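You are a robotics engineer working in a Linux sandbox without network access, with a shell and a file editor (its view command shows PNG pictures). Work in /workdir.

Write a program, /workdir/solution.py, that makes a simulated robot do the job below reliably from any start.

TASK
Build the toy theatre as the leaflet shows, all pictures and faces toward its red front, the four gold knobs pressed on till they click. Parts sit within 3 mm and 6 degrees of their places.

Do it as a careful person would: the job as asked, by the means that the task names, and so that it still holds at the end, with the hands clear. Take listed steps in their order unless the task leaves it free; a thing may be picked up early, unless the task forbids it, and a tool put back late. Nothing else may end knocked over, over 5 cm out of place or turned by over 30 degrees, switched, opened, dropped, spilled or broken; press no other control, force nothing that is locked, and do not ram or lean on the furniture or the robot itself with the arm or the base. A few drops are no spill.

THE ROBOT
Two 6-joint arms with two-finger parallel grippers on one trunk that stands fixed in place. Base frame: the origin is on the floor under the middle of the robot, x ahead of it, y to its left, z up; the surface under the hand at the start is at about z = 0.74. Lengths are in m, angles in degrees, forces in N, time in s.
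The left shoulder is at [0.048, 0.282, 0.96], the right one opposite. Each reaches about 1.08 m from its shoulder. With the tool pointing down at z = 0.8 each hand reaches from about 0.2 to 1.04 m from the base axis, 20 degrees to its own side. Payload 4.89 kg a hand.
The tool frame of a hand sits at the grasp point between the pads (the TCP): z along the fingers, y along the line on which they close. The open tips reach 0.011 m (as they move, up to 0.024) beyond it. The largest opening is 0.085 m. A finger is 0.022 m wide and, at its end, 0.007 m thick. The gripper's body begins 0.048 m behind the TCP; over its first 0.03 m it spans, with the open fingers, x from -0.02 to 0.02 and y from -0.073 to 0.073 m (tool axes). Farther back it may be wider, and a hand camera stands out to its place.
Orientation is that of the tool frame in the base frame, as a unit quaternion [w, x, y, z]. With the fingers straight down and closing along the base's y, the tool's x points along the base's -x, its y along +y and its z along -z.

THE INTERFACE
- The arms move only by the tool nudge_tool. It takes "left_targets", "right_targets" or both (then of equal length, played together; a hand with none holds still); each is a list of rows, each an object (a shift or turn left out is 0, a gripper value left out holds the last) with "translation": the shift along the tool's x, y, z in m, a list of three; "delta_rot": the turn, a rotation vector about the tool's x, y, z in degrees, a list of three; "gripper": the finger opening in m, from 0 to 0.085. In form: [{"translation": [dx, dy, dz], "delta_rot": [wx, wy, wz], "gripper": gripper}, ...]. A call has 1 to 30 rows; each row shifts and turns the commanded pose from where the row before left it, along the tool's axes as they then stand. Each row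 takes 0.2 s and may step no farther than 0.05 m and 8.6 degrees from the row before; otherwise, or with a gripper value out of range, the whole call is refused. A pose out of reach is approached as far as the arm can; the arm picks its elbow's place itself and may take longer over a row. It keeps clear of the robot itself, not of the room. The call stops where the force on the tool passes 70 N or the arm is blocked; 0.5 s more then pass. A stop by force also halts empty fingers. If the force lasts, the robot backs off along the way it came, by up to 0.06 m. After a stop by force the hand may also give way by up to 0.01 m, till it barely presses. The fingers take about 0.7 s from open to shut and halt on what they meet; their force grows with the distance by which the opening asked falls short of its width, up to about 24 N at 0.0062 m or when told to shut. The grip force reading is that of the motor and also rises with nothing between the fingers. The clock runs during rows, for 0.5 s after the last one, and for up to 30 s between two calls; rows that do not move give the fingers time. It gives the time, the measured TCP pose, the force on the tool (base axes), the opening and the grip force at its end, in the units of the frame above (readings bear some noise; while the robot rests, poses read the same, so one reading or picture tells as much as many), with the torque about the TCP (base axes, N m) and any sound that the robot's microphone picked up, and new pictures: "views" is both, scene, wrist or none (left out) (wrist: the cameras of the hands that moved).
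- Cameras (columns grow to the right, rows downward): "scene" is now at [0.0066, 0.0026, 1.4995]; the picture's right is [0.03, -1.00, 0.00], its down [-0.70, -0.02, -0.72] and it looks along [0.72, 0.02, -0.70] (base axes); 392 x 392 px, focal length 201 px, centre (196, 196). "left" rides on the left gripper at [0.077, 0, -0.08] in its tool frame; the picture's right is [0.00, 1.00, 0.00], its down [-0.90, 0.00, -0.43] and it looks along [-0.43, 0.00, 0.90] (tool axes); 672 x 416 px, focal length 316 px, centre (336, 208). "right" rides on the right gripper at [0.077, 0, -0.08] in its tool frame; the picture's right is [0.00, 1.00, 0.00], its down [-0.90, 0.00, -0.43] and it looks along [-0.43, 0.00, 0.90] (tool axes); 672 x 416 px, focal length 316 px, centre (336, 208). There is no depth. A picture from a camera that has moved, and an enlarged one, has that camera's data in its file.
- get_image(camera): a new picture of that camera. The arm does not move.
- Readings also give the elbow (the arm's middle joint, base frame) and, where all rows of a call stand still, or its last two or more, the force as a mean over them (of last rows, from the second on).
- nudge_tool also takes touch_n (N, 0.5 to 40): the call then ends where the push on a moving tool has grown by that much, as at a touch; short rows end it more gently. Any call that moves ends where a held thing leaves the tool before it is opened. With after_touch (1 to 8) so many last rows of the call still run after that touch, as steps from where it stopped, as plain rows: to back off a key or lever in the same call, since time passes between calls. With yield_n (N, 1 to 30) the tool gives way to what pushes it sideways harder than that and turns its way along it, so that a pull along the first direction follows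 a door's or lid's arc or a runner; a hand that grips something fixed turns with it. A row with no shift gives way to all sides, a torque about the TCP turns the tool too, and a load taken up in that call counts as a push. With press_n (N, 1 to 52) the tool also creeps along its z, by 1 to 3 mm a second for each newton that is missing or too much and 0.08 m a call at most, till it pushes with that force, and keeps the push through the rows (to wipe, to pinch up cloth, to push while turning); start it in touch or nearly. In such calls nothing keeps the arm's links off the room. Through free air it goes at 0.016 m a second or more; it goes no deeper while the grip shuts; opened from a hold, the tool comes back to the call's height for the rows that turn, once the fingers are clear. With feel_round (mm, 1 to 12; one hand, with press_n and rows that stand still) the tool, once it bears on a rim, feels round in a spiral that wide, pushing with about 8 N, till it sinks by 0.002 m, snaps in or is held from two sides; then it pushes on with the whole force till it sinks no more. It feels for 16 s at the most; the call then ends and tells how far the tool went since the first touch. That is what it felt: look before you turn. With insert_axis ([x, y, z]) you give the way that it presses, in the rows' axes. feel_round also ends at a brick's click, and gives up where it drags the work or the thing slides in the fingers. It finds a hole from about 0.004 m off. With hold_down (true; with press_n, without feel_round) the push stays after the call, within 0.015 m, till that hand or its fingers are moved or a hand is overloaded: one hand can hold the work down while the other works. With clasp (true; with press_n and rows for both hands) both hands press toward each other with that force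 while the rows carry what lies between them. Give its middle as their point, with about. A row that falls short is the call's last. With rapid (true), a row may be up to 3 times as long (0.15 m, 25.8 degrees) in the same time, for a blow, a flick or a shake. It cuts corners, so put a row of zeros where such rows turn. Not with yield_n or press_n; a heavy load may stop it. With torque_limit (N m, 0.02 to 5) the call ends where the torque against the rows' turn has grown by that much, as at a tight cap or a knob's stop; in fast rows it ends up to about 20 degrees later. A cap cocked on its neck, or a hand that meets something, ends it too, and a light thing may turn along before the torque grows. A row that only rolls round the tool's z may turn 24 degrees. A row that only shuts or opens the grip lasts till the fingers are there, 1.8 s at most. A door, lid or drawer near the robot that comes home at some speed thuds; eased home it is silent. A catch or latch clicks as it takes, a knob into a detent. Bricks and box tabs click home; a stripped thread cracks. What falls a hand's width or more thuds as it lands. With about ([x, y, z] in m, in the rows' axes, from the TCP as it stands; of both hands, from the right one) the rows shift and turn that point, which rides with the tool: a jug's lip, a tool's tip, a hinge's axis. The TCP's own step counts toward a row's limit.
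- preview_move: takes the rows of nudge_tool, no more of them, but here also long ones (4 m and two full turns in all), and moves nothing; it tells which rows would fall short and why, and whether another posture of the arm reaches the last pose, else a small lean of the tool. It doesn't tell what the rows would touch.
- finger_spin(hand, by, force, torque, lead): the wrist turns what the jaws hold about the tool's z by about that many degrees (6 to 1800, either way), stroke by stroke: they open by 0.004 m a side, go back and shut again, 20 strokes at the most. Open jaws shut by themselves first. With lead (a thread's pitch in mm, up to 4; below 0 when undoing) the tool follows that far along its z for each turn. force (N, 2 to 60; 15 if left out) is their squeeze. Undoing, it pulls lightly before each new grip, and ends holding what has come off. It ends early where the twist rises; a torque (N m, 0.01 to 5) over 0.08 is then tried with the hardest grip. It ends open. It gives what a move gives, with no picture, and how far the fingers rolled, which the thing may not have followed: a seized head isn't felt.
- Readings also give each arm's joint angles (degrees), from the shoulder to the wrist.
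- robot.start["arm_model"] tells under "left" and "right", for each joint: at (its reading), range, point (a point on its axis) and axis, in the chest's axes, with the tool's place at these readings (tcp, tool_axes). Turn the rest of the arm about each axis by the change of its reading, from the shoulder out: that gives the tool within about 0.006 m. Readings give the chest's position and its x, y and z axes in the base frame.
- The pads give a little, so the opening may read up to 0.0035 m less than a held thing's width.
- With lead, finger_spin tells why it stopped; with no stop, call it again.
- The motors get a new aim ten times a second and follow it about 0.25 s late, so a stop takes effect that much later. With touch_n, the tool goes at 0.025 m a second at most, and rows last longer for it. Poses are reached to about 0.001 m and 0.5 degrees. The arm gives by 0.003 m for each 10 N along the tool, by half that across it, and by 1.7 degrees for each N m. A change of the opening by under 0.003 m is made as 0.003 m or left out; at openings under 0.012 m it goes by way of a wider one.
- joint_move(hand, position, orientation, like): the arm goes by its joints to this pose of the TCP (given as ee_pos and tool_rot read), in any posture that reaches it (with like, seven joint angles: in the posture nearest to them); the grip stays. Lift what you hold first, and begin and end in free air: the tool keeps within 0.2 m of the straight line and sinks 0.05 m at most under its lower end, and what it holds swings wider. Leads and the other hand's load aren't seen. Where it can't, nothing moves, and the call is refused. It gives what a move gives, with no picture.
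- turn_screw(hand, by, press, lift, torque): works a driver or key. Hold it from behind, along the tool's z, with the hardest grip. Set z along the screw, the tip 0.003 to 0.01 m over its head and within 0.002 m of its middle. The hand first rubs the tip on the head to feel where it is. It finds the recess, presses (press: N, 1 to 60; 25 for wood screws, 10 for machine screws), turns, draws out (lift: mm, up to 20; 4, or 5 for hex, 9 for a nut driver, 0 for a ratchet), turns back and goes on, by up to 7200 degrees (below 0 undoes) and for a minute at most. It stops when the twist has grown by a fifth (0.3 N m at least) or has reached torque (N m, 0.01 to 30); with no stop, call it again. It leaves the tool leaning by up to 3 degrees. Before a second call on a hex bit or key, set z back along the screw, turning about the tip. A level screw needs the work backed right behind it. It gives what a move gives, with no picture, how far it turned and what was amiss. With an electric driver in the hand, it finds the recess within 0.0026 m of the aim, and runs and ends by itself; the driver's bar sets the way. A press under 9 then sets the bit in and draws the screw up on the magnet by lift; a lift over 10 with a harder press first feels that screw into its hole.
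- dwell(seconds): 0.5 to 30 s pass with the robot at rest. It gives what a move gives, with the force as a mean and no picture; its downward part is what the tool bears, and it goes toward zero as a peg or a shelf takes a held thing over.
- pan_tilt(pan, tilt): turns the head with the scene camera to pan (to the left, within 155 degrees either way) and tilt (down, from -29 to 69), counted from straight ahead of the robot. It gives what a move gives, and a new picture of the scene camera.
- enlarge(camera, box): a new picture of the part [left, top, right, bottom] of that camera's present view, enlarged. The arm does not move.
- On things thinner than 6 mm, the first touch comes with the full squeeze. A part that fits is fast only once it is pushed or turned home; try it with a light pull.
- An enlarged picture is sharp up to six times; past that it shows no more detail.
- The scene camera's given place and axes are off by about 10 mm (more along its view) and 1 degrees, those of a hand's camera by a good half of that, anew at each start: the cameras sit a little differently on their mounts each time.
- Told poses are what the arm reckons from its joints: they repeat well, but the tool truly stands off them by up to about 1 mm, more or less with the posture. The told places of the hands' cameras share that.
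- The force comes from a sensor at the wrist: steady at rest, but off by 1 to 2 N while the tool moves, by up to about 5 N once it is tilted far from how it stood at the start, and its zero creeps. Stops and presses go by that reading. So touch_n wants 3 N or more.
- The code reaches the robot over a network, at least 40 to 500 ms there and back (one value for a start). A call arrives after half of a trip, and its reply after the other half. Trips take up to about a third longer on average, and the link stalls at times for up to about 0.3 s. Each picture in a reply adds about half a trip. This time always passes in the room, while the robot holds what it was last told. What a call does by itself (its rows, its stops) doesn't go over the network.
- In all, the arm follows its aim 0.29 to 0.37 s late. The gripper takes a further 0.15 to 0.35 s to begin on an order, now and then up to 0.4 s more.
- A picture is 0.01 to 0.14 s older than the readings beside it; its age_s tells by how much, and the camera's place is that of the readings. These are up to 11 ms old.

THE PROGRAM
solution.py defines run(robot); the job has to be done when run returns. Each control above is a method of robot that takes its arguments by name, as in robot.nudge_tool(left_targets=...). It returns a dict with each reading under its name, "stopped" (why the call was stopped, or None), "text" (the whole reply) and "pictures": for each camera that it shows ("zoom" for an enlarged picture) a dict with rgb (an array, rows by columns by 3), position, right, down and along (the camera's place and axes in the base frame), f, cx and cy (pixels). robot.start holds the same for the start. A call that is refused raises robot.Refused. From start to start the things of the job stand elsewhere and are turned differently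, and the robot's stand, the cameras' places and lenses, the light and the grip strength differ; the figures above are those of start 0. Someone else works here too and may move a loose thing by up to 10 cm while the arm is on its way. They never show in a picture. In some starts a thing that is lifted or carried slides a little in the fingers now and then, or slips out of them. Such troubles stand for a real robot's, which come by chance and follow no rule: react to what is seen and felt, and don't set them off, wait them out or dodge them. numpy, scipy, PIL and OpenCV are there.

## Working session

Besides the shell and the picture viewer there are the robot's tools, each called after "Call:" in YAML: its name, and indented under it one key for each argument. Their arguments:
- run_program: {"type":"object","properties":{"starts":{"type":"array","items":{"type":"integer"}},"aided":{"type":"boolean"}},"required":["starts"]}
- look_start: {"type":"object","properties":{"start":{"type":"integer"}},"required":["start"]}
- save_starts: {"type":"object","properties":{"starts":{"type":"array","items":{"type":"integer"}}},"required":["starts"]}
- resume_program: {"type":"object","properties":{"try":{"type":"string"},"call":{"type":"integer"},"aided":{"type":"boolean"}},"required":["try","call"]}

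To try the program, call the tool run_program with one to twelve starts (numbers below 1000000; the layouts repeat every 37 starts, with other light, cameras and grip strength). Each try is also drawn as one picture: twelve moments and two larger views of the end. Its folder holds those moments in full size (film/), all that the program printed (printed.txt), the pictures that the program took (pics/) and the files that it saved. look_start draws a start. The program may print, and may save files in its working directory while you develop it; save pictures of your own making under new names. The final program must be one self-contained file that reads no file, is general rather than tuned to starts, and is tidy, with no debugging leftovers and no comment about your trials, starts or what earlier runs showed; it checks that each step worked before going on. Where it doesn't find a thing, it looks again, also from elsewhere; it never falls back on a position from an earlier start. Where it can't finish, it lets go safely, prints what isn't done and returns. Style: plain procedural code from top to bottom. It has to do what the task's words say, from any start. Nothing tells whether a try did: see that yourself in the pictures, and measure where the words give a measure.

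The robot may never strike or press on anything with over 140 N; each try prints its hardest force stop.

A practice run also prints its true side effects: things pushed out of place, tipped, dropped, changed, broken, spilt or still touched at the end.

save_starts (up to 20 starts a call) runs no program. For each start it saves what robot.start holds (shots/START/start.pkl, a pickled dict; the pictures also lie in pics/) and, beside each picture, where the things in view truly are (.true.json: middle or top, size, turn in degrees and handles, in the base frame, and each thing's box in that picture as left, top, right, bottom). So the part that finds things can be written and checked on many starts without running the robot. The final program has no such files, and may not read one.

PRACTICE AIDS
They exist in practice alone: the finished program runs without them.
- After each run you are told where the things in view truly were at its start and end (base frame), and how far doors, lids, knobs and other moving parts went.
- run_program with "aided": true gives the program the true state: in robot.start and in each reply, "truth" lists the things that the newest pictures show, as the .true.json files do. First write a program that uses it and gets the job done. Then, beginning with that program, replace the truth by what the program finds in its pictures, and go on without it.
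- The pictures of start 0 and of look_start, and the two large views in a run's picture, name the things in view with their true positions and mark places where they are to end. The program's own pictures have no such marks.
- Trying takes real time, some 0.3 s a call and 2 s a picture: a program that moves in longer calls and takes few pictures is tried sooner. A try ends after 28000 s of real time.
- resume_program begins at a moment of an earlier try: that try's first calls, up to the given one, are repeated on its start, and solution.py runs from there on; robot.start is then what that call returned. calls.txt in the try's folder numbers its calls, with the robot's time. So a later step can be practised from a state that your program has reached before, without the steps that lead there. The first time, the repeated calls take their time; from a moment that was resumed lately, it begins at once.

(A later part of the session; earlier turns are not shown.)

```bash
cd /workdir; cat src/a_shapes.py src/b_arm.py
```

```text
"""Builds the toy theatre of the leaflet with two arms and their hand cameras.

Every thing on the table is a set of convex solids with a pose. The same solids are used to find
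the thing in pictures, to keep the hands clear of it and to check where it came to sit.
Shapes are given in mm, everything else is in m and degrees. A thing's x runs to the right as seen
from its front, its y to the back, its z up from its foot.
"""
import itertools
import math

import cv2
import numpy as np
from scipy.spatial import ConvexHull, cKDTree
from scipy.spatial.transform import Rotation

TABLE = 0.740
GREY, WOOD, RED, PINK, PURPLE, BLUE, GREEN, DARK = range(8)

things = {}
hands = {"left": {"side": 1}, "right": {"side": -1}}
link = {}
chance = np.random.default_rng(1)


# ---------------------------------------------------------------- poses

def shift(x=0.0, y=0.0, z=0.0):
    pose = np.eye(4)
    pose[:3, 3] = x, y, z
    return pose


def turn(x=0.0, y=0.0, z=0.0):
    pose = np.eye(4)
    pose[:3, :3] = cv2.Rodrigues(np.radians([x, y, z], dtype=float))[0]
    return pose


def mm(x=0.0, y=0.0, z=0.0):
    return shift(x / 1000, y / 1000, z / 1000)


def inverse(pose):
    return np.linalg.inv(pose)


def carry(pose, points):
    return points @ pose[:3, :3].T + pose[:3, 3]


def rotation_of(pose):
    return Rotation.from_matrix(pose[:3, :3]).as_rotvec(degrees=True)


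def heading(pose):
    return math.degrees(math.atan2(pose[1, 0], pose[0, 0]))


def tilt(pose):
    return math.degrees(math.acos(min(1.0, max(-1.0, pose[2, 2]))))


def wrap(degrees):
    return (degrees + 180) % 360 - 180


def length(vectors):
    return np.linalg.norm(vectors, axis=-1)


DOWN = turn(y=180)


# ---------------------------------------------------------------- shapes

def solid(corners, colour, front=None):
    """A convex solid: corners, face planes, face colours, and edges with their two faces."""
    corners = np.array(corners, float) / 1000
    hull = ConvexHull(corners)
    planes, face = np.unique(hull.equations.round(6) + 0.0, axis=0, return_inverse=True)
    face = face.ravel()
    edges = [(*np.delete(hull.simplices[i], k), face[i], face[j])
             for i, around in enumerate(hull.neighbors) for k, j in enumerate(around) if face[i] < face[j]]
    colours = np.where(planes[:, 1] < -0.99, colour if front is None else front, colour)
    middle = (corners.min(0) + corners.max(0)) / 2
    return {"corners": corners, "planes": planes, "colours": colours, "edges": np.array(edges),
            "triangles": corners[hull.simplices], "middle": middle, "radius": length(corners - middle).max()}


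def box(x, y, z, colour, front=None):
    return solid(list(itertools.product(x, y, z)), colour, front)


def lathe(profile, colour, x=0, y=0, sides=24):
    angles = np.arange(sides) * 2 * np.pi / sides
    return solid([(x + r * np.cos(a), y + r * np.sin(a), z) for r, z in profile for a in angles], colour)


def flat(outline, front):
    return solid([(side * x, y, z) for x, z in outline for side in (-1, 1) for y in (-2, 2)], WOOD, front)


def arc(wide, high, z, first=0, last=90, steps=7):
    angles = np.radians(np.linspace(first, last, steps))
    return list(zip(wide * np.cos(angles), z + high * np.sin(angles)))


def tab(half, top, front=WOOD):
    return flat([(half - 1.5, 0), (half, 1.5), (half, top)], front)


def doll(colour, *headwear):
    return [lathe([(11, 0), (12, 1), (12, 14), (9.3, 29), (6, 33)], colour),
            lathe(arc(9.3, 9.3, 41, -65, 75, 6), WOOD, sides=16), *headwear]


def bar():
    return [box((-127, 127), (-11, 11), (0, 10), BLUE),
            *[lathe([(3.5, -0.05), (3.5, 10.05)], DARK, x, sides=12) for x in (-115, 115)]]


def printed(across, up, colour):
    """A patch on the leaflet's sloping face."""
    return solid([(x, u * 150 / 304.5, u * 265 / 304.5 + z) for x in across for u in up for z in (0, 0.2)], colour)


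def shape(solids, spacing=0.004):
    """A thing's solids, the most telling one first, with a cloud of points over their surface."""
    cloud = []
    for a, b, c in np.concatenate([s["triangles"] for s in solids]):
        steps = int(max(length(b - a), length(c - a), length(c - b)) / spacing * 1.5) + 1
        u, v = np.array([(i, j) for i in range(steps + 1) for j in range(steps + 1 - i)]).T / steps
        cloud.append(a + u[:, None] * (b - a) + v[:, None] * (c - a))
    corners = np.concatenate([s["corners"] for s in solids])
    cloud = np.concatenate([corners, *cloud])
    cloud = cloud[np.unique((cloud / spacing).round(), axis=0, return_index=True)[1]]
    middle = (corners.min(0) + corners.max(0)) / 2
    return {"solids": solids, "cloud": cloud, "corners": corners, "middle": middle,
            "radius": length(corners - middle).max()}


STAGE_TOP, RACK_TOP, SOCKET, PEG = 26, 17, 14, 10
SLOTS = {"backdrop": (0, 64, 75), "hill": (0, 34, 60), "fir": (-66, 7, 13), "apple tree": (66, 7, 13),
         "toadstool": (58, -24, 9), "left curtain": (-83, -62, 17), "right curtain": (83, -62, 17)}
PEGS = {"green doll": (18, -52), "wizard": (-4, -2), "queen": (-40, -35)}
HOLES = {"back left": (-115, 65), "back right": (115, 65), "front left": (-115, -65), "front right": (115, -65)}
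IN_RACK = {"left rack": {"toadstool": (0, -105), "hill": (0, -40), "fir": (-50, 30), "apple tree": (50, 30),
                         "backdrop": (0, 105)},
           "right rack": {"curtain 1": (-50, 40), "curtain 2": (50, 40), "post 1": (-75, -40),
                          "post 2": (-25, -40), "post 3": (25, -40), "post 4": (75, -40)}}
INLAY = (STAGE_TOP, STAGE_TOP + 0.05)

SHAPES = {
    "stage": shape([box((-130, 130), (-73, 80), (0, STAGE_TOP), WOOD),
                    box((-130, 130), (-80, -73), (0, STAGE_TOP), RED),
                    *[box((x - half - 0.2, x + half + 0.2), (y - 2, y + 2), INLAY, DARK)
                      for x, y, half in SLOTS.values()],
                    *[lathe([(6.8, z) for z in INLAY], DARK, x, y, 20) for x, y in HOLES.values()],
                    *[lathe([(2.6, STAGE_TOP), (2.6, STAGE_TOP + PEG)], WOOD, x, y, 12)
                      for x, y in PEGS.values()]]),
    "left rack": shape([box((-105, 105), (-125, 125), (0, RACK_TOP), WOOD)]),
    "right rack": shape([box((-105, 105), (-62.5, 62.5), (0, RACK_TOP), WOOD)]),
    "leaflet": shape([printed((66, 181), (20, 70), WOOD), printed((66, 181), (9, 20), BLUE),
                      printed((66, 181), (70, 81), BLUE),
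                      solid([(x, y, z) for x in (-210, 210) for y, z in ((0, 0), (150, 265), (195, 0))], GREY)], 0.01),
    "other work": shape([box((-1600, -1120), (0, 400), (0, 30), GREY), box((-1600, -1230), (400, 650), (0, 270), GREY)], 0.03),
    "green doll": shape(doll(GREEN, lathe(arc(9.8, 9.8, 42.5, 10, 80, 4), WOOD, sides=16))),
    "wizard": shape(doll(PURPLE, lathe([(10.5, 45.5), (10.5, 47)], PURPLE),
                         lathe([(7.5, 47), (0.5, 64)], PURPLE, sides=16))),
    "queen": shape(doll(PINK, lathe([(7.5, 47), (8.5, 55)], WOOD, sides=16))),
    "toadstool": shape([flat(arc(19, 20, 35), RED), tab(9, 35)]),
    "hill": shape([flat([(95, 14), *arc(95, 28, 26, steps=9)], GREEN), tab(60, 14)]),
    "fir": shape([flat([(22, 54), (12, 81)], GREEN), flat([(28, 26), (18, 54)], GREEN),
                  flat([(16, 81), (0, 110)], GREEN), tab(13, 26)]),
    "apple tree": shape([flat(arc(28, 35, 73, -90, 90, 13), GREEN), tab(13, 45)]),
    "curtain": shape([flat([(20, 14), (20, 132)], RED), tab(17, 14)]),
    "backdrop": shape([flat([(95, 14), (95, 124)], BLUE), tab(75, 14)]),
    "post": shape([lathe([(6, 0), (7, 1), (7, 145)], GREY), lathe([(3, 145), (3, 161.5), (2, 163)], WOOD, sides=16)]),
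    "back bar": shape(bar()),
    "gable": shape([*bar(), flat(arc(88, 42, 10, steps=9), BLUE)]),
    "knob": shape([lathe([(9, 0), *arc(9, 7, 13, 0, 80, 5)], WOOD)]),
}


def kind_of(name):
    return name.rstrip("1234 ")


def shape_of(name):
    return SHAPES[kind_of(name)]


def pose_of(name):
    return things[name]["pose"]


def middle_of(name):
    return carry(pose_of(name), shape_of(name)["middle"])


def riders(name):
    """The thing and all that sits in or on it."""
    return [name, *[rider for other in things if things[other].get("on") == name for rider in riders(other)]]


def relocate(name, pose):
    change = pose @ inverse(pose_of(name))
    for rider in riders(name):
        things[rider]["pose"] = change @ pose_of(rider)


# ---------------------------------------------------------------- the arms and what they may touch

TRAVEL_GAP, WIDE_GAP = 0.012, 0.022
TRAVEL_FLOOR = TABLE + 0.08
gripper_shapes = {}


def fingertip(opening):
    """How far the tips reach beyond the TCP, from the finger's linkage."""
    return (math.sqrt(57.5 ** 2 - (opening * 500 - 5.5) ** 2) - 33) / 1000


def gripper(opening):
    width = round(opening * 1000)
    if width not in gripper_shapes:
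        y, tip, shut = width / 2, fingertip(width / 1000) * 1000, 1 - width / 85
        solids = [box((-20, 20), (-42, 42), (-104, -48), DARK), lathe([(39, -242), (39, -100)], DARK, sides=12),
                  box((-56, -36), (-18, 18), (-122, -83), DARK), box((36, 108), (-25, 25), (-128, -72), DARK)]
        knuckle = [(y + 1, tip - 39), (y + 13, tip - 41), (y + 31, tip - 47), (68 - 6 * shut, 24 * shut - 88),
                   (40, -100), (8, -78)]
        for side, x in itertools.product((-1, 1), [(-1, 1)]):
            solids += [solid([(i * a, side * b, tip - c) for i in x for a, c in ((8, 0), (11, 3), (11, 38))
                              for b in (y, y + 7.5)], DARK),
                       box((-8, 8), (side * (y + 7), side * (y + 13)), (tip - 42, tip - 6), DARK),
                       solid([(i * 14, side * b, c) for i in x for b, c in knuckle], DARK),
                       solid([(i * 19.5, side * (b + j), c) for i in x for j in (-6, 6)
                              for b, c in ((y + 7.7, tip - 39), (13, -80))], DARK)]
        corners = np.concatenate([s["corners"] for s in solids])
        gripper_shapes[width] = {"solids": solids, "corners": corners, "middle": np.array([0, 0, -0.1]), "radius": 0.17}
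    return gripper_shapes[width]


def shoulder(hand):
    return np.array([0.06, 0.42 * hands[hand]["side"], 0.96])


def posture(hand, tool):
    """Reach to spare (below 0: not reached), the tool's roll counted through, and balls round the links."""
    side, axis = hands[hand]["side"], tool[:3, 2]
    wrist = tool[:3, 3] - 0.242 * axis - shoulder(hand)
    out = math.hypot(wrist[0], wrist[1])
    if out < 0.2:
        return out - 0.21, 0.0, None
    swing = math.atan2(wrist[1], wrist[0]) + side * math.asin(0.134 / out)
    ahead, left = np.array([math.cos(swing), math.sin(swing), 0]), np.array([-math.sin(swing), math.cos(swing), 0])
    pitch = math.atan2(-axis @ ahead, -axis[2])
    last = ahead * math.cos(pitch) - np.array([0, 0, math.sin(pitch)])
    bend = wrist - 0.1 * last
    u, v = bend @ ahead, bend[2]
    span = math.hypot(u, v)
    roll = math.degrees(math.atan2(tool[:3, 1] @ -last, tool[:3, 0] @ -last))
    if not 0.25 < span < 0.817 or abs(axis @ left) > 0.94 or abs(roll) > 170 or math.degrees(pitch) > 60:
        return min(0.817 - span, -0.001), 0.0, None
    raised = math.atan2(v, u) + math.acos((span ** 2 + 0.425 ** 2 - 0.392 ** 2) / (2 * span * 0.425))
    elbow = 0.425 * (ahead * math.cos(raised) + np.array([0, 0, math.sin(raised)]))
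    forearm = u * ahead + np.array([0, 0, v])
    balls = [(wrist, 0.06), (bend, 0.06), (forearm, 0.06), ((bend + forearm) / 2, 0.05), (elbow, 0.06)]
    balls += [(elbow + k * (forearm - elbow), 0.045) for k in (0.2, 0.4, 0.6, 0.8)]
    balls += [(wrist + k * axis, 0.045) for k in (0.06, 0.12)]
    return 0.817 - span, math.degrees(swing) + roll, np.array([(*(c + shoulder(hand)), r) for c, r in balls])


def reaches(hand, tool, spare=0.006):
    return posture(hand, tool)[0] >= spare


def drawn_in(hand, tool, most=0.2):
    """The same pose, drawn toward the shoulder as far as it takes to reach it."""
    way = shoulder(hand) - tool[:3, 3]
    for distance in np.arange(0, most, 0.01):
        nearer = shift(*way[:2] / length(way[:2]) * distance) @ tool
        if reaches(hand, nearer, 0.012):
            return nearer
    return tool


def other(hand):
    return "left" if hand == "right" else "right"


def obstacles(hand, without=(), idle=None):
    """Points on all things, and balls round the other arm, as it stands or with its tool at idle."""
    idle = hands[other(hand)]["tool"] if idle is None else idle
    points = [carry(pose_of(name), shape_of(name)["cloud"]) for name in things
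              if name not in without and name != hands[hand].get("load")]
    balls = posture(other(hand), idle)[2]
    grip = [(*carry(idle, np.array(c) / 1000), r) for c, r in
            (((0, 0, -10), 0.05), ((0, 0, -70), 0.075), ((75, 0, -100), 0.045))]
    return {"points": np.concatenate([np.zeros((0, 3)), *points]),
            "arm": np.array(grip) if balls is None else np.concatenate([balls, grip])}


def gap(form, pose, points):
    """How far the nearest of the points is from a shape, counted up to 0.03 m."""
    points = points[length(points - carry(pose, form["middle"])) < form["radius"] + 0.03]
    points = carry(inverse(pose), points)
    least = 0.03
    for piece in form["solids"]:
        near = points[(np.abs(points - piece["middle"]) < np.ptp(piece["corners"], axis=0) / 2 + least).all(1)]
        if len(near):
            least = min(least, (near @ piece["planes"][:, :3].T + piece["planes"][:, 3]).max(1).min())
    return least


def clearance(hand, tool, opening, around, load=None, floor=TABLE):
    """The least gap of arm, gripper and load (its shape and pose in the tool) to anything."""
    balls = posture(hand, tool)[2]
    if balls is None:
        return -1.0
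    bodies = [(gripper(opening), tool)] + ([(load[0], tool @ load[1])] if load else [])
    corners = np.concatenate([carry(pose, form["corners"]) for form, pose in bodies])
    gaps = [corners[:, 2].min() - floor, (balls[:, 2] - balls[:, 3]).min() - TABLE - 0.01]
    for wall in link["walls"]:
        gaps += [(corners @ wall[:3]).min() + wall[3], (balls[:, :3] @ wall[:3] - balls[:, 3]).min() + wall[3]]
    own = np.concatenate([balls, [(*carry(tool, np.array([0.02, 0, -0.06])), 0.1)]])
    gaps.append((length(own[:, None, :3] - around["arm"][:, :3]) - own[:, 3:] - around["arm"][:, 3]).min() - 0.02)
    high = around["points"][around["points"][:, 2] > (balls[:, 2] - balls[:, 3]).min() - 0.04]
    if len(high):
        gaps.append((length(high[:, None] - balls[:, :3]) - balls[:, 3]).min())
    if load:
        gaps.append(gap(*bodies[1], around["arm"][:, :3]) if min(gaps) > 0 else -1.0)
    if min(gaps) > 0:
        gaps += [gap(form, pose, around["points"]) for form, pose in bodies]
    return min(gaps)


def load_of(hand):
    name = hands[hand].get("load")
    return (shape_of(name), hands[hand]["hold"]) if name else None


def lowest(tool, opening, load=None):
    low = carry(tool, gripper(opening)["corners"])[:, 2].min()
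    return min(low, carry(tool @ load[1], load[0]["corners"])[:, 2].min()) if load else low


# ---------------------------------------------------------------- moving

def note(reply):
    """Takes over the readings of a reply; what a hand holds goes with it."""
    for hand, state in hands.items():
        w, x, y, z = reply[hand + "_tool_rot"]
        state["tool"] = shift(*reply[hand + "_ee_pos"])
        state["tool"][:3, :3] = Rotation.from_quat([x, y, z, w]).as_matrix()
        state["opening"] = min(max(reply[hand + "_gripper_width"], 0.0), 0.085)
        state["force"] = np.array(reply[hand + "_contact_force"])
        if state.get("load"):
            relocate(state["load"], state["tool"] @ state["hold"])
    return reply


def send(hand, rows, **options):
    """Runs rows on one hand and tells why they were stopped, if they were."""
    for first in range(0, len(rows), 30):
        reply = note(link["robot"].nudge_tool(**{hand + "_targets": rows[first:first + 30]}, **options))
        link["heard"] = link.get("heard", "") + "".join(line for line in reply["text"].splitlines() if "heard" in line)
        if reply["stopped"]:
            return reply["stopped"]
    return None


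def rows_along(poses):
    steps = [inverse(a) @ b for a, b in zip(poses, poses[1:])]
    return [{"translation": step[:3, 3].tolist(), "delta_rot": rotation_of(step).tolist()} for step in steps]


def coordinates(hand, tool):
    """Place, lean and roll: moving straight in these never turns the wrist through its stop."""
    axis = tool[:3, 2]
    lean = np.array([axis[1], -axis[0]])
    lean *= math.degrees(math.acos(min(1.0, -axis[2]))) / max(length(lean), 1e-9)
    roll, counted = heading(inverse(turn(*lean)) @ tool @ DOWN), posture(hand, tool)[1]
    return np.array([*tool[:3, 3], *lean, counted + wrap(roll - counted)])


def tool_at(c):
    return shift(*c[:3]) @ turn(*c[3:5]) @ turn(z=c[5]) @ DOWN


def between(a, b, step, degrees):
    count = int(max(length(b[:3] - a[:3]) / step, (length(b[3:5] - a[3:5]) + abs(b[5] - a[5])) / degrees)) + 1
    return [tool_at(a + (b - a) * k / count) for k in range(1, count + 1)]


def glide(hand, *stops, step=0.04, **options):
    """Moves straight from stop to stop, resting briefly at each corner."""
    here, rows = hands[hand]["tool"], []
    for stop in stops:
        rows += [{}] * (2 if rows else 0)
        rows += rows_along([here, *between(coordinates(hand, here), coordinates(hand, stop), step, 8)])
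        here = stop
    return send(hand, rows, **options)


def route(hand, goal, attempts=120):
    """Stops that lead to the goal clear of everything, or None."""
    start, opening, load, around = hands[hand]["tool"], hands[hand]["opening"], load_of(hand), obstacles(hand)
    rooms = [clearance(hand, pose, opening, around, load) for pose in (start, goal)]
    if not reaches(hand, goal, 0.003) or rooms[1] < 0.001:
        return None
    room = min(TRAVEL_GAP, *rooms) - 0.002
    floor = min(TRAVEL_FLOOR, *[lowest(pose, opening, load) for pose in (start, goal)]) - 0.002

    def free(pose, wanted):
        afar = min(length(pose[:2, 3] - end[:2, 3]) for end in (start, goal)) > 0.05
        return (lowest(pose, opening, load) > (TRAVEL_FLOOR - 0.002 if afar else floor)
                and clearance(hand, pose, opening, around, load) > (wanted - 0.002 if afar else room))

    for attempt in range(attempts):
        top = max(start[2, 3], goal[2, 3]) + 0.025 * ((attempt - 1) % 8)
        stops = [shift(*chance.normal(0, 0.06 * (attempt > 16), 2), top - end[2, 3]) @ end for end in (start, goal)]
        stops = [*([drawn_in(hand, stop) for stop in stops] if attempt else []), goal]
        stops = [b for a, b in zip([start, *stops], stops) if b is goal or np.abs(a - b).max() > 0.002]
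        ends = [coordinates(hand, pose) for pose in (start, *stops)]
        if all(reaches(hand, stop, 0.003) for stop in stops) and all(
                free(pose, WIDE_GAP if attempt < 9 else TRAVEL_GAP)
                for a, b in zip(ends, ends[1:]) for pose in between(a, b, 0.015, 7)):
            return stops
    return None


def parking(hand):
    return shift(0.45, 0.33 * hands[hand]["side"], 1.10) @ DOWN


def parked(hand):
    return length(hands[hand]["tool"][:3, 3] - parking(hand)[:3, 3]) < 0.01


def park(hand):
    if not parked(hand):
        travel(hand, parking(hand), make_way=False)


def travel(hand, goal, make_way=True):
    """Goes to the goal on a free way; the other hand makes way if it has to."""
    make_way = make_way and not parked(other(hand))
    stops = route(hand, goal, 17 if make_way else 120)
    if stops is None and make_way:
        park(other(hand))
        stops = route(hand, goal)
    if stops is None:
        raise RuntimeError(f"no free way for the {hand} hand")
    stopped = glide(hand, *stops)
    if stopped or length(hands[hand]["tool"][:3, 3] - goal[:3, 3]) > 0.006:
        raise RuntimeError(stopped or f"the {hand} hand fell short")


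def slide(hand, way, step=0.002, **options):
    """Shifts the tool in the base's axes, by whole millimetres as the arm does."""
    count = math.ceil(length(np.array(way)) / step - 0.01)
    steps = np.diff(np.outer(np.arange(count + 1) / max(count, 1), way).round(3), axis=0)
    return send(hand, [{"translation": (s @ hands[hand]["tool"][:3, :3]).tolist()} for s in steps], **options)


def rise(hand, height):
    """Draws the tool straight up, as far as the arm reaches; a pressed arm first unbends."""
    goal = hands[hand]["tool"][2, 3] + height
    for _ in range(3):
        tool = hands[hand]["tool"]
        ways = [up for up in np.arange(goal - tool[2, 3], 0.002, -0.004) if reaches(hand, shift(z=up) @ tool, 0.002)]
        if ways and slide(hand, (0, 0, ways[0]), 0.006):
            raise RuntimeError(f"the {hand} hand was stopped on its way up")


def come_down(hand, tool):
    """Lines the tool up over a pose and lowers it there, feeling for anything in the way."""
    settle(hand, shift(z=hands[hand]["tool"][2, 3] - tool[2, 3]) @ tool)
    if slide(hand, (0, 0, tool[2, 3] - hands[hand]["tool"][2, 3]), 0.005, touch_n=6):
        raise RuntimeError(f"the {hand} hand met something on its way down")


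def settle(hand, tool, point=np.zeros(3)):
    """A short move that brings a point (in the tool's axes) as near to its place as the arm can."""
    change = inverse(hands[hand]["tool"]) @ tool
    if length(rotation_of(change)) > 0.4:
        glide(hand, tool, step=0.008)
    for _ in range(2):
        miss = carry(tool, point) - carry(hands[hand]["tool"], point)
        slide(hand, miss.round(3) * (np.abs(miss) > 0.00055), 0.008)


def fingers(hand, opening):
    if opening == 0 or abs(opening - hands[hand]["opening"]) > 0.002:
        send(hand, [{"gripper": opening}])


def view_from(target, distance, bearing, slant):
    """The tool pose whose camera sees the target, clear of the fingers, along that bearing and slant."""
    tool = turn(z=bearing) @ turn(y=17 - slant) @ DOWN
    sight = tool[:3, :3] @ np.array([-math.sin(math.radians(17)), 0, math.cos(math.radians(17))])
    return shift(*(target - distance * sight - tool[:3, :3] @ np.array([0.077, 0, -0.08]))) @ tool
```

```bash
cd /workdir; cat src/e_plan.py src/f_skills.py
```

```text
# ---------------------------------------------------------------- where parts go and how they are held

def seat(kind, x, y, z, depth, on=()):
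    return {"kind": kind, "pose": mm(x, y, z), "depth": depth / 1000, "on": on}


FOOT, POST_FOOT = STAGE_TOP - SOCKET, 6
SEATS = {
    **{name: seat(name, x, y, STAGE_TOP, PEG) for name, (x, y) in PEGS.items()},
    **{name: seat("curtain" if "curtain" in name else name, *SLOTS[name][:2], FOOT, SOCKET)
       for name in ("hill", "toadstool", "apple tree", "fir", "left curtain", "right curtain", "backdrop")},
    **{place + " post": seat("post", x, y, POST_FOOT, STAGE_TOP - POST_FOOT) for place, (x, y) in HOLES.items()},
    "back bar": seat("back bar", 0, 65, POST_FOOT + 145, 18, ("back left post", "back right post")),
    "gable": seat("gable", 0, -65, POST_FOOT + 145, 18, ("front left post", "front right post")),
    **{place + " knob": seat("knob", x, y, POST_FOOT + 155, 8, (place + " post",)) for place, (x, y) in HOLES.items()},
}
ROUND = (*PEGS, "post", "knob")
EITHER_WAY = ("back bar",)
LEANS = (0, 12, -12, 18, -18, 24, -24, 30, -30, 36, -36, 45, -45, 55, -55)
ALL_ROUND, BY_FACES, BY_EDGES = range(0, 360, 15), (0, 180), (90, 270)


def grips(spins, width, deep, *points, cost=0.0, most=55):
    """Ways to hold a thing: the width between the pads, how far the tips reach past the grip points, the points."""
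    return [{"spins": spins, "width": width, "deep": deep, "point": point, "cost": cost + 0.08 * (rank > 0), "most": most}
            for rank, point in enumerate(points)]


GRIPS = {
    **{name: grips(ALL_ROUND, 24, 9, (0, 0, 11)) + grips(ALL_ROUND, 20.5, 6, (0, 0, 41), cost=0.5) for name in PEGS},
    "knob": grips(ALL_ROUND, 18, 7, (0, 0, 8)),
    "post": grips(ALL_ROUND, 14, 15, (0, 0, 128), (0, 0, 138)),
    "toadstool": grips(BY_FACES, 4, 13, (0, 0, 42)),
    "hill": grips(BY_FACES, 4, 13, (0, 0, 41), (-35, 0, 39), (35, 0, 39)),
    "fir": grips(BY_FACES, 4, 15, (0, 0, 84)),
    "apple tree": grips(BY_FACES, 4, 15, (0, 0, 92)),
    "curtain": grips(BY_FACES, 4, 15, (0, 0, 117)) + grips(BY_EDGES, 40, 15, (0, 0, 117), cost=0.5),
    "backdrop": grips(BY_FACES, 4, 15, (0, 0, 108), (-30, 0, 108), (30, 0, 108)),
    "back bar": grips(BY_FACES, 22, 5, (0, 0, 6), (-25, 0, 6), (25, 0, 6)),
    "gable": grips(BY_FACES, 4, 15, (0, 0, 35), (-20, 0, 35), (20, 0, 35)),
    "stage": grips(ALL_ROUND, 5, 3, (*PEGS["wizard"], STAGE_TOP + 7), most=12),
}


def sitter(label):
    return next((name for name in things if things[name].get("seat") == label), None)


def seat_pose(label):
    """Where a part belongs: on the stage as it stands, and over the pins that it goes on."""
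    pose = pose_of("stage") @ SEATS[label]["pose"]
    pins = np.array([carry(pose_of(sitter(post)), np.array([0, 0, 0.16])) for post in SEATS[label]["on"] if sitter(post)])
    if len(pins) and len(pins) == len(SEATS[label]["on"]):
        pose[:2, 3] = pins.mean(0)[:2]
    if len(pins) == 2:
        pose[:3, :3] = turn(z=math.degrees(math.atan2(*(pins[1] - pins[0])[1::-1])))[:3, :3]
    return pose


def alike(kind, pose):
    """The poses in which a part does as well as in this one."""
    return [pose @ turn(z=spin) for spin in (ALL_ROUND if kind in ROUND else BY_FACES if kind in EITHER_WAY else (0,))]


def upright(pose):
    return shift(*pose[:3, 3]) @ turn(z=heading(pose))


def in_rack(name):
    return things[name].get("on") in IN_RACK


def pick_pose(name, width):
    """A flat has play in its rack; it is taken leaning toward the robot, which saves reach."""
    return upright(pose_of(name)) @ turn(x=2.2 * (width == 4)) if in_rack(name) and width < 20 else pose_of(name)


def openings(width):
    """To take a thing and to let it go."""
    return (38 if width == 4 else width + 18) / 1000, max(width + 9, 14) / 1000


def spare_reach(hand, tool, rise_by=0.05):
    return min(posture(hand, tool)[0], posture(hand, shift(z=rise_by) @ tool)[0])


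def ease(hand, tool, opening, rise_by, around):
    """How freely the hand can come down to this pose from so far above: 1 at best, below 0 not at all."""
    spare = spare_reach(hand, tool, rise_by)
    if spare < 0.005 or abs(posture(hand, tool)[1]) > 265:
        return -1.0
    near = {**around, "points": around["points"][around["points"][:, 2] > lowest(tool, opening) - 0.001]}
    room = clearance(hand, tool, opening, near, floor=TABLE - 0.02)
    if room > 0.002:
        room = min(room, clearance(hand, shift(z=rise_by) @ tool, opening, around))
    return min(room / 0.014, 1) - 0.3 * max(0, 1 - spare / 0.03) if room > 0.002 else -1.0


def grasps(kind, pose_for, most=55):
    """Tool poses at a thing, with their cost: the closing line level, the tips clear of what it rests on."""
    for grip, lean in itertools.product(GRIPS[kind], LEANS):
        width, pose, tools = grip["width"] / 1000, pose_for(grip["width"]), []
        floor = carry(pose, SHAPES[kind]["corners"])[:, 2].min() + 0.002
        for spin in grip["spins"] if abs(lean) <= min(most, grip["most"]) else ():
            tool = pose @ mm(*grip["point"]) @ turn(z=spin) @ turn(y=lean) @ DOWN
            tool = tool @ shift(z=grip["deep"] / 1000 - fingertip(width))
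            if abs(tool[2, 1]) < 0.1 and tool[2, 2] < -0.5:
                tools.append(shift(z=max(0, floor - lowest(tool, width))) @ tool)
        if tools:
            yield {"tools": tools, "width": grip["width"], "pose": pose,
                   "cost": grip["cost"] + 0.25 * (lean / 45) ** 2 + 0.25 * (tilt(tools[0] @ DOWN) / 45) ** 2}


def rise_over(name, tool):
    top = carry(pose_of(name), shape_of(name)["corners"])[:, 2].max()
    return max(top + 0.025, TRAVEL_FLOOR) - lowest(tool, 0.02)


def plan_carry(name, goals, along=()):
    """The best hand and grasp to take a thing to one of the goal poses; other things may go along with it."""
    best = {"worth": -0.9}
    here, there = ({hand: obstacles(hand, [name, *left_out], parking(other(hand))) for hand in hands}
                   for left_out in ((), along))
    for grasp in sorted(grasps(kind_of(name), lambda width: pick_pose(name, width)), key=lambda g: g["cost"]):
        wide, narrow = openings(grasp["width"])
        for hand in hands:
            if 1 - grasp["cost"] <= best["worth"]:
                return best
            picks = [(ease(hand, tool, wide, rise_over(name, tool), here[hand])
                      - 0.0003 * abs(posture(hand, tool)[1]), k) for k, tool in enumerate(grasp["tools"])]
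            for worth, k in sorted(picks, reverse=True)[:1 if kind_of(name) in ROUND else 4]:
                hold = inverse(grasp["tools"][k]) @ grasp["pose"]
                for goal in goals if worth > -0.5 else ():
                    tool = goal @ inverse(hold)
                    end = ease(hand, tool, narrow, 0.05, there[hand])
                    total = min(worth, end - 0.0003 * abs(posture(hand, tool)[1])) + 0.1 * (worth + end - 2) - grasp["cost"]
                    if end > -0.5 and total > best["worth"]:
                        best = {"worth": total, "hand": hand, "name": name, "hold": hold, "goal": goal, "width": grasp["width"]}
    return best


def plan_seat(label):
    """The best plan for any free part of the kind that goes there; without one, it names no hand."""
    kind = SEATS[label]["kind"]
    plans = [{"name": name, **plan_carry(name, alike(kind, seat_pose(label)))} for name in things
             if kind_of(name) == kind and not things[name].get("seat")]
    if not plans:
        raise RuntimeError(f"the part for the {label} was not found")
    return max(plans, key=lambda plan: plan["worth"])
# ---------------------------------------------------------------- measuring at the stage

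PADS = shift(z=0.012)
IN_HAND = (3, 0.35, 3, 0.35, 2.5, 0.3)
IN_SEAT = (0.8, 0.8, 3, 1.5, 1.5, 1)


def camera_doubts(views):
    """The first view is that of the working hand; the others are tied to it through the stage."""
    return [unknown((0.3, 0.3, 0.4, 0.05, 0.05, 0.05) if view is views[0] else (0.8, 0.8, 0.8, 0.15, 0.15, 0.15),
                    views=[view]) for view in views]


def supports(label):
    return [sitter(post) for post in SEATS[label]["on"]]


def measure(name, label, views, spread, pivot=np.eye(4)):
    """Fits the stage, the part and what it goes on to the pictures; returns the part's likeness."""
    pose, score = seek("stage", views, pose_of("stage"), (2, 2, 0, 0, 0, 0.7))
    if score < 0.5:
        raise RuntimeError("the stage is not where it was")
    relocate("stage", pose)
    unknowns = [unknown((2, 2, 0, 0, 0, 0.7), riders("stage")), *camera_doubts(views)]
    found = [matches(view, "stage", seek("stage", [view], pose, (0.7, 0.7, 0, 0, 0, 0.1))[0], 4) for view in views]
    for slack in (6, 2):
        solve(found, unknowns, slack)
    for post in supports(label):
        things[post]["pose"] = seek(post, views, pose_of(post), (0.2, 0.2, 0.1, 0.5, 0.5, 0))[0]
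        unknowns.append(unknown((0.3, 0.3, 0.3, 0.5, 0.5, 0), [post]))
    things[name]["pose"] = seek(name, views, pose_of(name), spread, pivot)[0]
    adjust(views, [name, "stage", *supports(label)], [unknown(spread, [name], pivot=pivot), *unknowns], (4, 3))
    return seen(name, views)


def watched(name):
    """The point that the second camera aims at and the size of its picture."""
    form = shape_of(name)
    return carry(pose_of(name), form["middle"] * 0.5), max(0.13, 1.7 * form["radius"])


def doubt(name, label, views):
    """How far off (mm) the part's foot may be once it is measured in these views."""
    sheets = [template(view, n, pose_of(n), 90) for view in views for n in (name, "stage", *supports(label))]
    found = [{**s, "pixels": project(s["view"], carry(pose_of(s["name"]), s["points"]))} for s in sheets if len(s["points"])]
    errors = solve(found, [unknown((3, 3, 3, 2, 2, 2), [name]), *camera_doubts([dict(v) for v in views]),
                           *camera_doubts(views)], 2, rounds=1)[0]
    half = shape_of(name)["corners"][:, 0].max() * 17.5 * (kind_of(name) not in ROUND)
    return length(errors * [1, 1, 0.5, 0.3, 0.3 + 0.5 * half, half])


def lookout(hand, name, label, avoid=()):
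    """Brings the idle hand to where its camera shows best how the part stands to its seat."""
    idle, (target, size) = other(hand), watched(name)
    fingers(idle, 0)
    here, around, own = hands[idle]["tool"], obstacles(idle), framing(hand, hands[hand]["tool"], target, 1.0)
    options = []
    for tool in [here, *[view_from(target, *way) for way in itertools.product((0.3, 0.4), range(0, 360, 30), (30, 52))]]:
        if (reaches(idle, tool, 0.01) and abs(posture(idle, tool)[1]) < 200 and lowest(tool, 0) > TRAVEL_FLOOR
                and all(length(tool[:3, 3] - used[:3, 3]) > 0.1 for used in avoid) and clearance(idle, tool, 0, around) > 0.025):
            view = framing(idle, tool, target, size)
            own["grippers"] = view["grippers"]
            options.append((doubt(name, label, [own, view]) * (0.8 if tool is here else 1), tool))
    for _, tool in sorted(options, key=lambda option: option[0])[:5]:
        if tool is here or route(idle, tool, 30):
            return tool is here or travel(idle, tool, make_way=False)


def both_views(hand, name):
    return [photo(hand), photo(other(hand), *watched(name))]


def misfit(name, label):
    """How a part stands to its seat: sideways and upward (mm, at its worst end), tilt and turn (degrees)."""
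    off = inverse(seat_pose(label)) @ pose_of(name)
    round_one, half = kind_of(name) in ROUND, shape_of(name)["corners"][:, 0].max()
    ends = carry(off, np.outer((-1, 1), (0 if round_one else half, 0, 0)))
    spin = abs(wrap(heading(off)))
    return (1000 * length(off[:2, 3]), 1000 * ends[:, 2].max(), tilt(off),
            0 if round_one else min(spin, 180 - spin) if name in EITHER_WAY else spin)


# ---------------------------------------------------------------- taking and placing

def look_at(hand, name, loose=3):
    """Checks from close by that a thing is still there, and takes over its exact place."""
    view, pose = photo(hand), pose_of(name)
    if in_rack(name):
        pose, spread = upright(pose), (1.5, 1.5, 0.3, 0.3 if kind_of(name) == "post" else 2.5, 0.3, 0.5)
    elif things[name].get("on"):
        spread = IN_SEAT
    else:
        spread = (loose, loose, 0, 0, 0, 0 if kind_of(name) in ROUND and tilt(pose) < 10 else loose / 2)
    level = inverse(pose) @ shift(*pose[:3, 3]) @ turn(z=heading(pose) * (tilt(pose) < 10))
    pose, score = seek(name, [view], pose, spread, level)
    if score < 0.5:
        raise RuntimeError(f"the {name} is not where it was")
    relocate(name, pose)
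    adjust([view], [name], [unknown(np.array(spread) / 2, riders(name), pivot=level)], (4, 3))


def gripping(hand, width):
    return max(width - 3.8, 1.2) < 1000 * hands[hand]["opening"] < width + 3


def take_hold(plan):
    """Comes down on a thing and shuts the fingers on it."""
    if "hand" not in plan:
        raise RuntimeError("no hand has room and reach for the move")
    hand, name, hold, width = (plan[key] for key in ("hand", "name", "hold", "width"))
    tool = pick_pose(name, width) @ inverse(hold)
    fingers(hand, openings(width)[0])
    if ease(hand, tool, openings(width)[0], 0.05, obstacles(hand, [name])) < 0.9:
        park(other(hand))
    travel(hand, shift(z=rise_over(name, tool)) @ tool)
    look_at(hand, name)
    come_down(hand, pick_pose(name, width) @ inverse(hold))
    fingers(hand, 0)
    if not gripping(hand, width):
        raise RuntimeError(f"the fingers missed the {name}")
    relocate(name, pick_pose(name, width))
    hands[hand]["plan"] = plan


def centre_load(hand):
    """The pads centre what they hold: it can only slide and turn in their plane."""
    state = hands[hand]
    slip = inverse(PADS) @ state["hold"] @ inverse(state["plan"]["hold"]) @ PADS
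    state["hold"] = PADS @ shift(slip[0, 3], 0, slip[2, 3]) @ turn(y=rotation_of(slip)[1]) @ inverse(PADS) @ state["plan"]["hold"]
    things[state["load"]]["pose"] = state["tool"] @ state["hold"]


def pick_up(plan):
    take_hold(plan)
    hand, name = plan["hand"], plan["name"]
    hands[hand].update(load=name, hold=inverse(hands[hand]["tool"]) @ pose_of(name))
    things[name].update(on=None, seat=None, done=False)
    centre_load(hand)
    stopped = slide(hand, (0, 0, 0.02), 0.003) or slide(hand, (0, 0, 0.015), 0.008)
    if stopped or not gripping(hand, plan["width"]):
        raise RuntimeError(stopped or f"the {name} slipped out")


def let_go(hand):
    hands[hand]["load"] = None
    fingers(hand, openings(hands[hand]["plan"]["width"])[1])
    rise(hand, 0.045)


def measure_held(hand, label):
    state, name = hands[hand], hands[hand]["load"]
    spread = np.multiply(IN_HAND, (1, 1, 1, 1, {"knob": 0.1, "post": 1}.get(kind_of(name), 0.5 if name in PEGS else 1), 1))
    views = both_views(hand, name)
    if not gripping(hand, state["plan"]["width"]):
        raise RuntimeError(f"the {name} slipped out")
    for widen, enough in ((1, 0.7), (3.5, 0.4)):
        centre_load(hand)
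        pivot = inverse(state["hold"]) @ PADS
        if measure(name, label, views, spread * (widen, 1, widen, 1, widen, 1), pivot) > enough:
            state["hold"] = inverse(state["tool"]) @ pose_of(name)
            return
    raise RuntimeError(f"the {name} is not seen in the hand")


def line_up(hand, label, height, aside):
    """Holds the part that high over its seat; returns how far it had to be moved sideways."""
    goal, name, hold = seat_pose(label), hands[hand]["load"], hands[hand]["hold"]
    off = inverse(goal) @ pose_of(name)
    spin = heading(off) if kind_of(name) in ROUND else 180 * (abs(heading(off)) > 90)
    goal = goal @ mm(*aside) @ shift(z=height) @ turn(z=spin)
    if not reaches(hand, goal @ inverse(hold), 0.001):
        raise RuntimeError(f"the {name} is out of reach as it is held")
    moved = length((goal - pose_of(name))[:2, 3])
    settle(hand, goal @ inverse(hold), hold[:3, 3])
    return moved


def insert(hand, label):
    """Carries the held part over its seat, lines it up by both cameras and lowers it in."""
    name, depth, away = hands[hand]["load"], SEATS[label]["depth"], inverse(hands[hand]["hold"])
    around, opening = obstacles(hand, idle=parking(other(hand))), openings(hands[hand]["plan"]["width"])[1]
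    goal = max(alike(kind_of(name), seat_pose(label)),
               key=lambda pose: ease(hand, pose @ away, opening, 0.05, around) - 0.0003 * abs(posture(hand, pose @ away)[1]))
    travel(hand, shift(z=depth + 0.028) @ goal @ away)
    lookout(hand, name, label)
    measure_held(hand, label)
    link["heard"] = ""
    for aside in ((0, 0), (0, 0), (0, 1), (0, -1), (1.3, 0), (-1.3, 0), (1, 1), (-1, -1), (1, -1), (-1, 1)):
        for _ in range(3):
            line_up(hand, label, depth + 0.003, aside)
            measure_held(hand, label)
            if line_up(hand, label, depth + 0.003, aside) < 0.0016:
                break
        stopped = slide(hand, (0, 0, seat_pose(label)[2, 3] - pose_of(name)[2, 3]), 0.001, touch_n=7)
        if stopped and "left the tool" in stopped:
            raise RuntimeError(stopped)
        measure_held(hand, label)
        if misfit(name, label)[1] < 1000 * depth - 3:
            return
        slide(hand, (0, 0, depth + 0.004 + seat_pose(label)[2, 3] - pose_of(name)[2, 3]))
    raise RuntimeError(f"the {name} did not go in")


def check_seated(hand, name, label):
    """Looks whether the part, now let go, sits in its place."""
    things[name].update(on="stage", pose=shift(z=seat_pose(label)[2, 3] - pose_of(name)[2, 3]) @ pose_of(name))
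    score = measure(name, label, both_views(hand, name), IN_SEAT if kind_of(name) != "knob" else (0.8, 0.8, 3, 0.5, 0.5, 0))
    aside, up, lean, spin = misfit(name, label)
    if score < 0.4 or aside > 2.8 or up > (4.5 if kind_of(name) == "knob" else 2.5) or lean > 5.5 or spin > 5:
        raise RuntimeError(f"the {name} does not sit right")
    things[name].update(seat=label, done=name not in PEGS and (kind_of(name) != "knob" or clicked()))


def clicked():
    return "snap" in link["heard"] or "click" in link["heard"]


def press_knob(name):
    """Pushes on the knob's top with the shut fingers, harder and harder, until it clicks."""
    top, around = shift(*carry(pose_of(name), np.array([0, 0, 0.02]))), {h: obstacles(h, [name], parking(other(h))) for h in hands}
    options = [(hand, top @ turn(z=spin) @ turn(y=lean) @ DOWN @ shift(z=-fingertip(0)))
               for hand in hands for spin in ALL_ROUND for lean in LEANS[:7]]
    hand, tool = max(options, key=lambda o: ease(*o, 0, 0.03, around[o[0]]) - (tilt(o[1] @ DOWN) / 35) ** 2
                     - 0.001 * length(rotation_of(inverse(hands[o[0]]["tool"]) @ o[1])) - length((hands[o[0]]["tool"] - o[1])[:3, 3]))
    fingers(hand, 0)
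    travel(hand, shift(z=0.02) @ tool)
    come_down(hand, shift(z=0.008) @ tool)
    link["heard"] = ""
    slide(hand, (0, 0, -0.015), 0.001, touch_n=5)
    if abs(hands[hand]["tool"][2, 3] - tool[2, 3]) > 0.0055:
        raise RuntimeError(f"the {name} was not felt on its post")
    for force in (15, 25, 35, 45, 52, 52):
        if not clicked():
            send(hand, [{}] * 8, press_n=force, insert_axis=(-hands[hand]["tool"][2, :3]).tolist())
    rise(hand, 0.03)
    if not clicked():
        raise RuntimeError(f"the {name} did not click")


# ---------------------------------------------------------------- turning the dolls

def facing(name, view):
    """The doll's heading by its three white buttons, or None if the picture does not show them."""
    foot = pose_of(name)[:3, 3]
    angles = math.atan2(*(view["camera"][:3, 3] - foot)[1::-1]) + np.radians(np.arange(-75, 75.1, 0.5))
    heights = np.arange(1, 31, 0.25)
    radii = np.interp(heights, (14, 29), (12.3, 9.6))[:, None]
    skin = np.stack([radii * np.cos(angles), radii * np.sin(angles), heights[:, None] + 0 * angles], -1) / 1000
    colours = cv2.remap(view["image"] * hands[view["hand"]]["white"], project(view, foot + skin).astype(np.float32),
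                        None, cv2.INTER_LINEAR)
    white = colours.min(2) / (colours.max(2) + 20)
    out = np.hypot(*np.meshgrid(np.radians(np.arange(-17, 17.1, 0.5)) * 11.6, np.arange(-3.5, 3.6, 0.25)))
    disc, ring = out < 2.1, (out > 2.3) & (out < 3.5)
    fit = cv2.filter2D(white, -1, disc / disc.sum() - ring / ring.sum())
    fits = np.stack([fit[np.abs(heights - z) <= 2, 30:-30] for z in (9, 16, 23)])
    row, column = np.unravel_index(fits.sum(0).argmax(), fits.shape[1:])
    if fits[:, row, column].min() < 0.08 or fits[:, row, column].mean() < 0.16:
        return None
    return math.degrees(angles[30 + column]) + 90


def turn_to_front(name):
    """Finds a doll's buttons from above and turns it on its peg, by the head, until it faces the front."""
    def at_head(angle, up=0.0):
        place = carry(pose_of(name), np.array([0, 0, 0.033 + fingertip(0.02) + up]))
        return shift(*place) @ turn(z=heading(pose_of("stage")) + angle + 90) @ DOWN

    def look(angle):
        angle = min((a for a in range(-180, 180, 5) if reaches(hand, at_head(a, 0.045), 0.003)),
                    key=lambda a: abs(wrap(a - angle)))
        travel(hand, at_head(angle, 0.045))
        view = photo(hand, middle_of(name), 0.075)
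        things[name]["pose"], score = seek(name, [view], pose_of(name), (1, 1, 0.2, 0.3, 0.3, 0))
        adjust([view], [name], [unknown((1, 1, 0.2, 0.5, 0.5, 0), [name])], (8, 5))
        if score < 0.35:
            raise RuntimeError(f"the {name} is not on its peg")
        return facing(name, view)

    def stroke_is_free(first, last):
        ends = [coordinates(hand, at_head(angle)) for angle in (first, last)]
        return abs(ends[0][5] - ends[1][5]) < abs(first - last) + 5 and all(
            reaches(hand, tool, 0.003) and clearance(hand, tool, 0.032, around) > 0.003
            for tool in [at_head(first), *between(*ends, 1, 12)])

    hand = max(hands, key=lambda h: min(max(posture(h, at_head(a, 0.045))[0] for a in (0, 90)), 0.02) - 0.01 * parked(h))
    if max(posture(hand, at_head(a, 0.045))[0] for a in (0, 90)) < 0.004:
        raise RuntimeError(f"the {name} is out of reach")
    park(other(hand))
    fingers(hand, 0.032)
    around = obstacles(hand, [name])
    for _ in range(6):
        found = next((f for f in map(look, (0, 90, 180, -90, 45, 135, -135, -45)) if f is not None), None)
        if found is None:
            raise RuntimeError(f"the {name}'s buttons were not found")
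        off = wrap(found - heading(pose_of("stage")))
        if abs(off) < 2:
            return
        strokes = [(last + off * share, last) for share in (1, 0.5, 0.25) for last in sorted(range(-180, 180, 15), key=abs)]
        first, last = next((stroke for stroke in strokes if stroke_is_free(*stroke)), (None, None))
        if first is None:
            raise RuntimeError(f"no room to turn the {name}")
        travel(hand, at_head(first, 0.045))
        come_down(hand, at_head(first))
        fingers(hand, 0)
        glide(hand, hands[hand]["tool"] @ turn(z=first - last))
        fingers(hand, 0.032)
        rise(hand, 0.045)
    raise RuntimeError(f"the {name} does not face the front")
```

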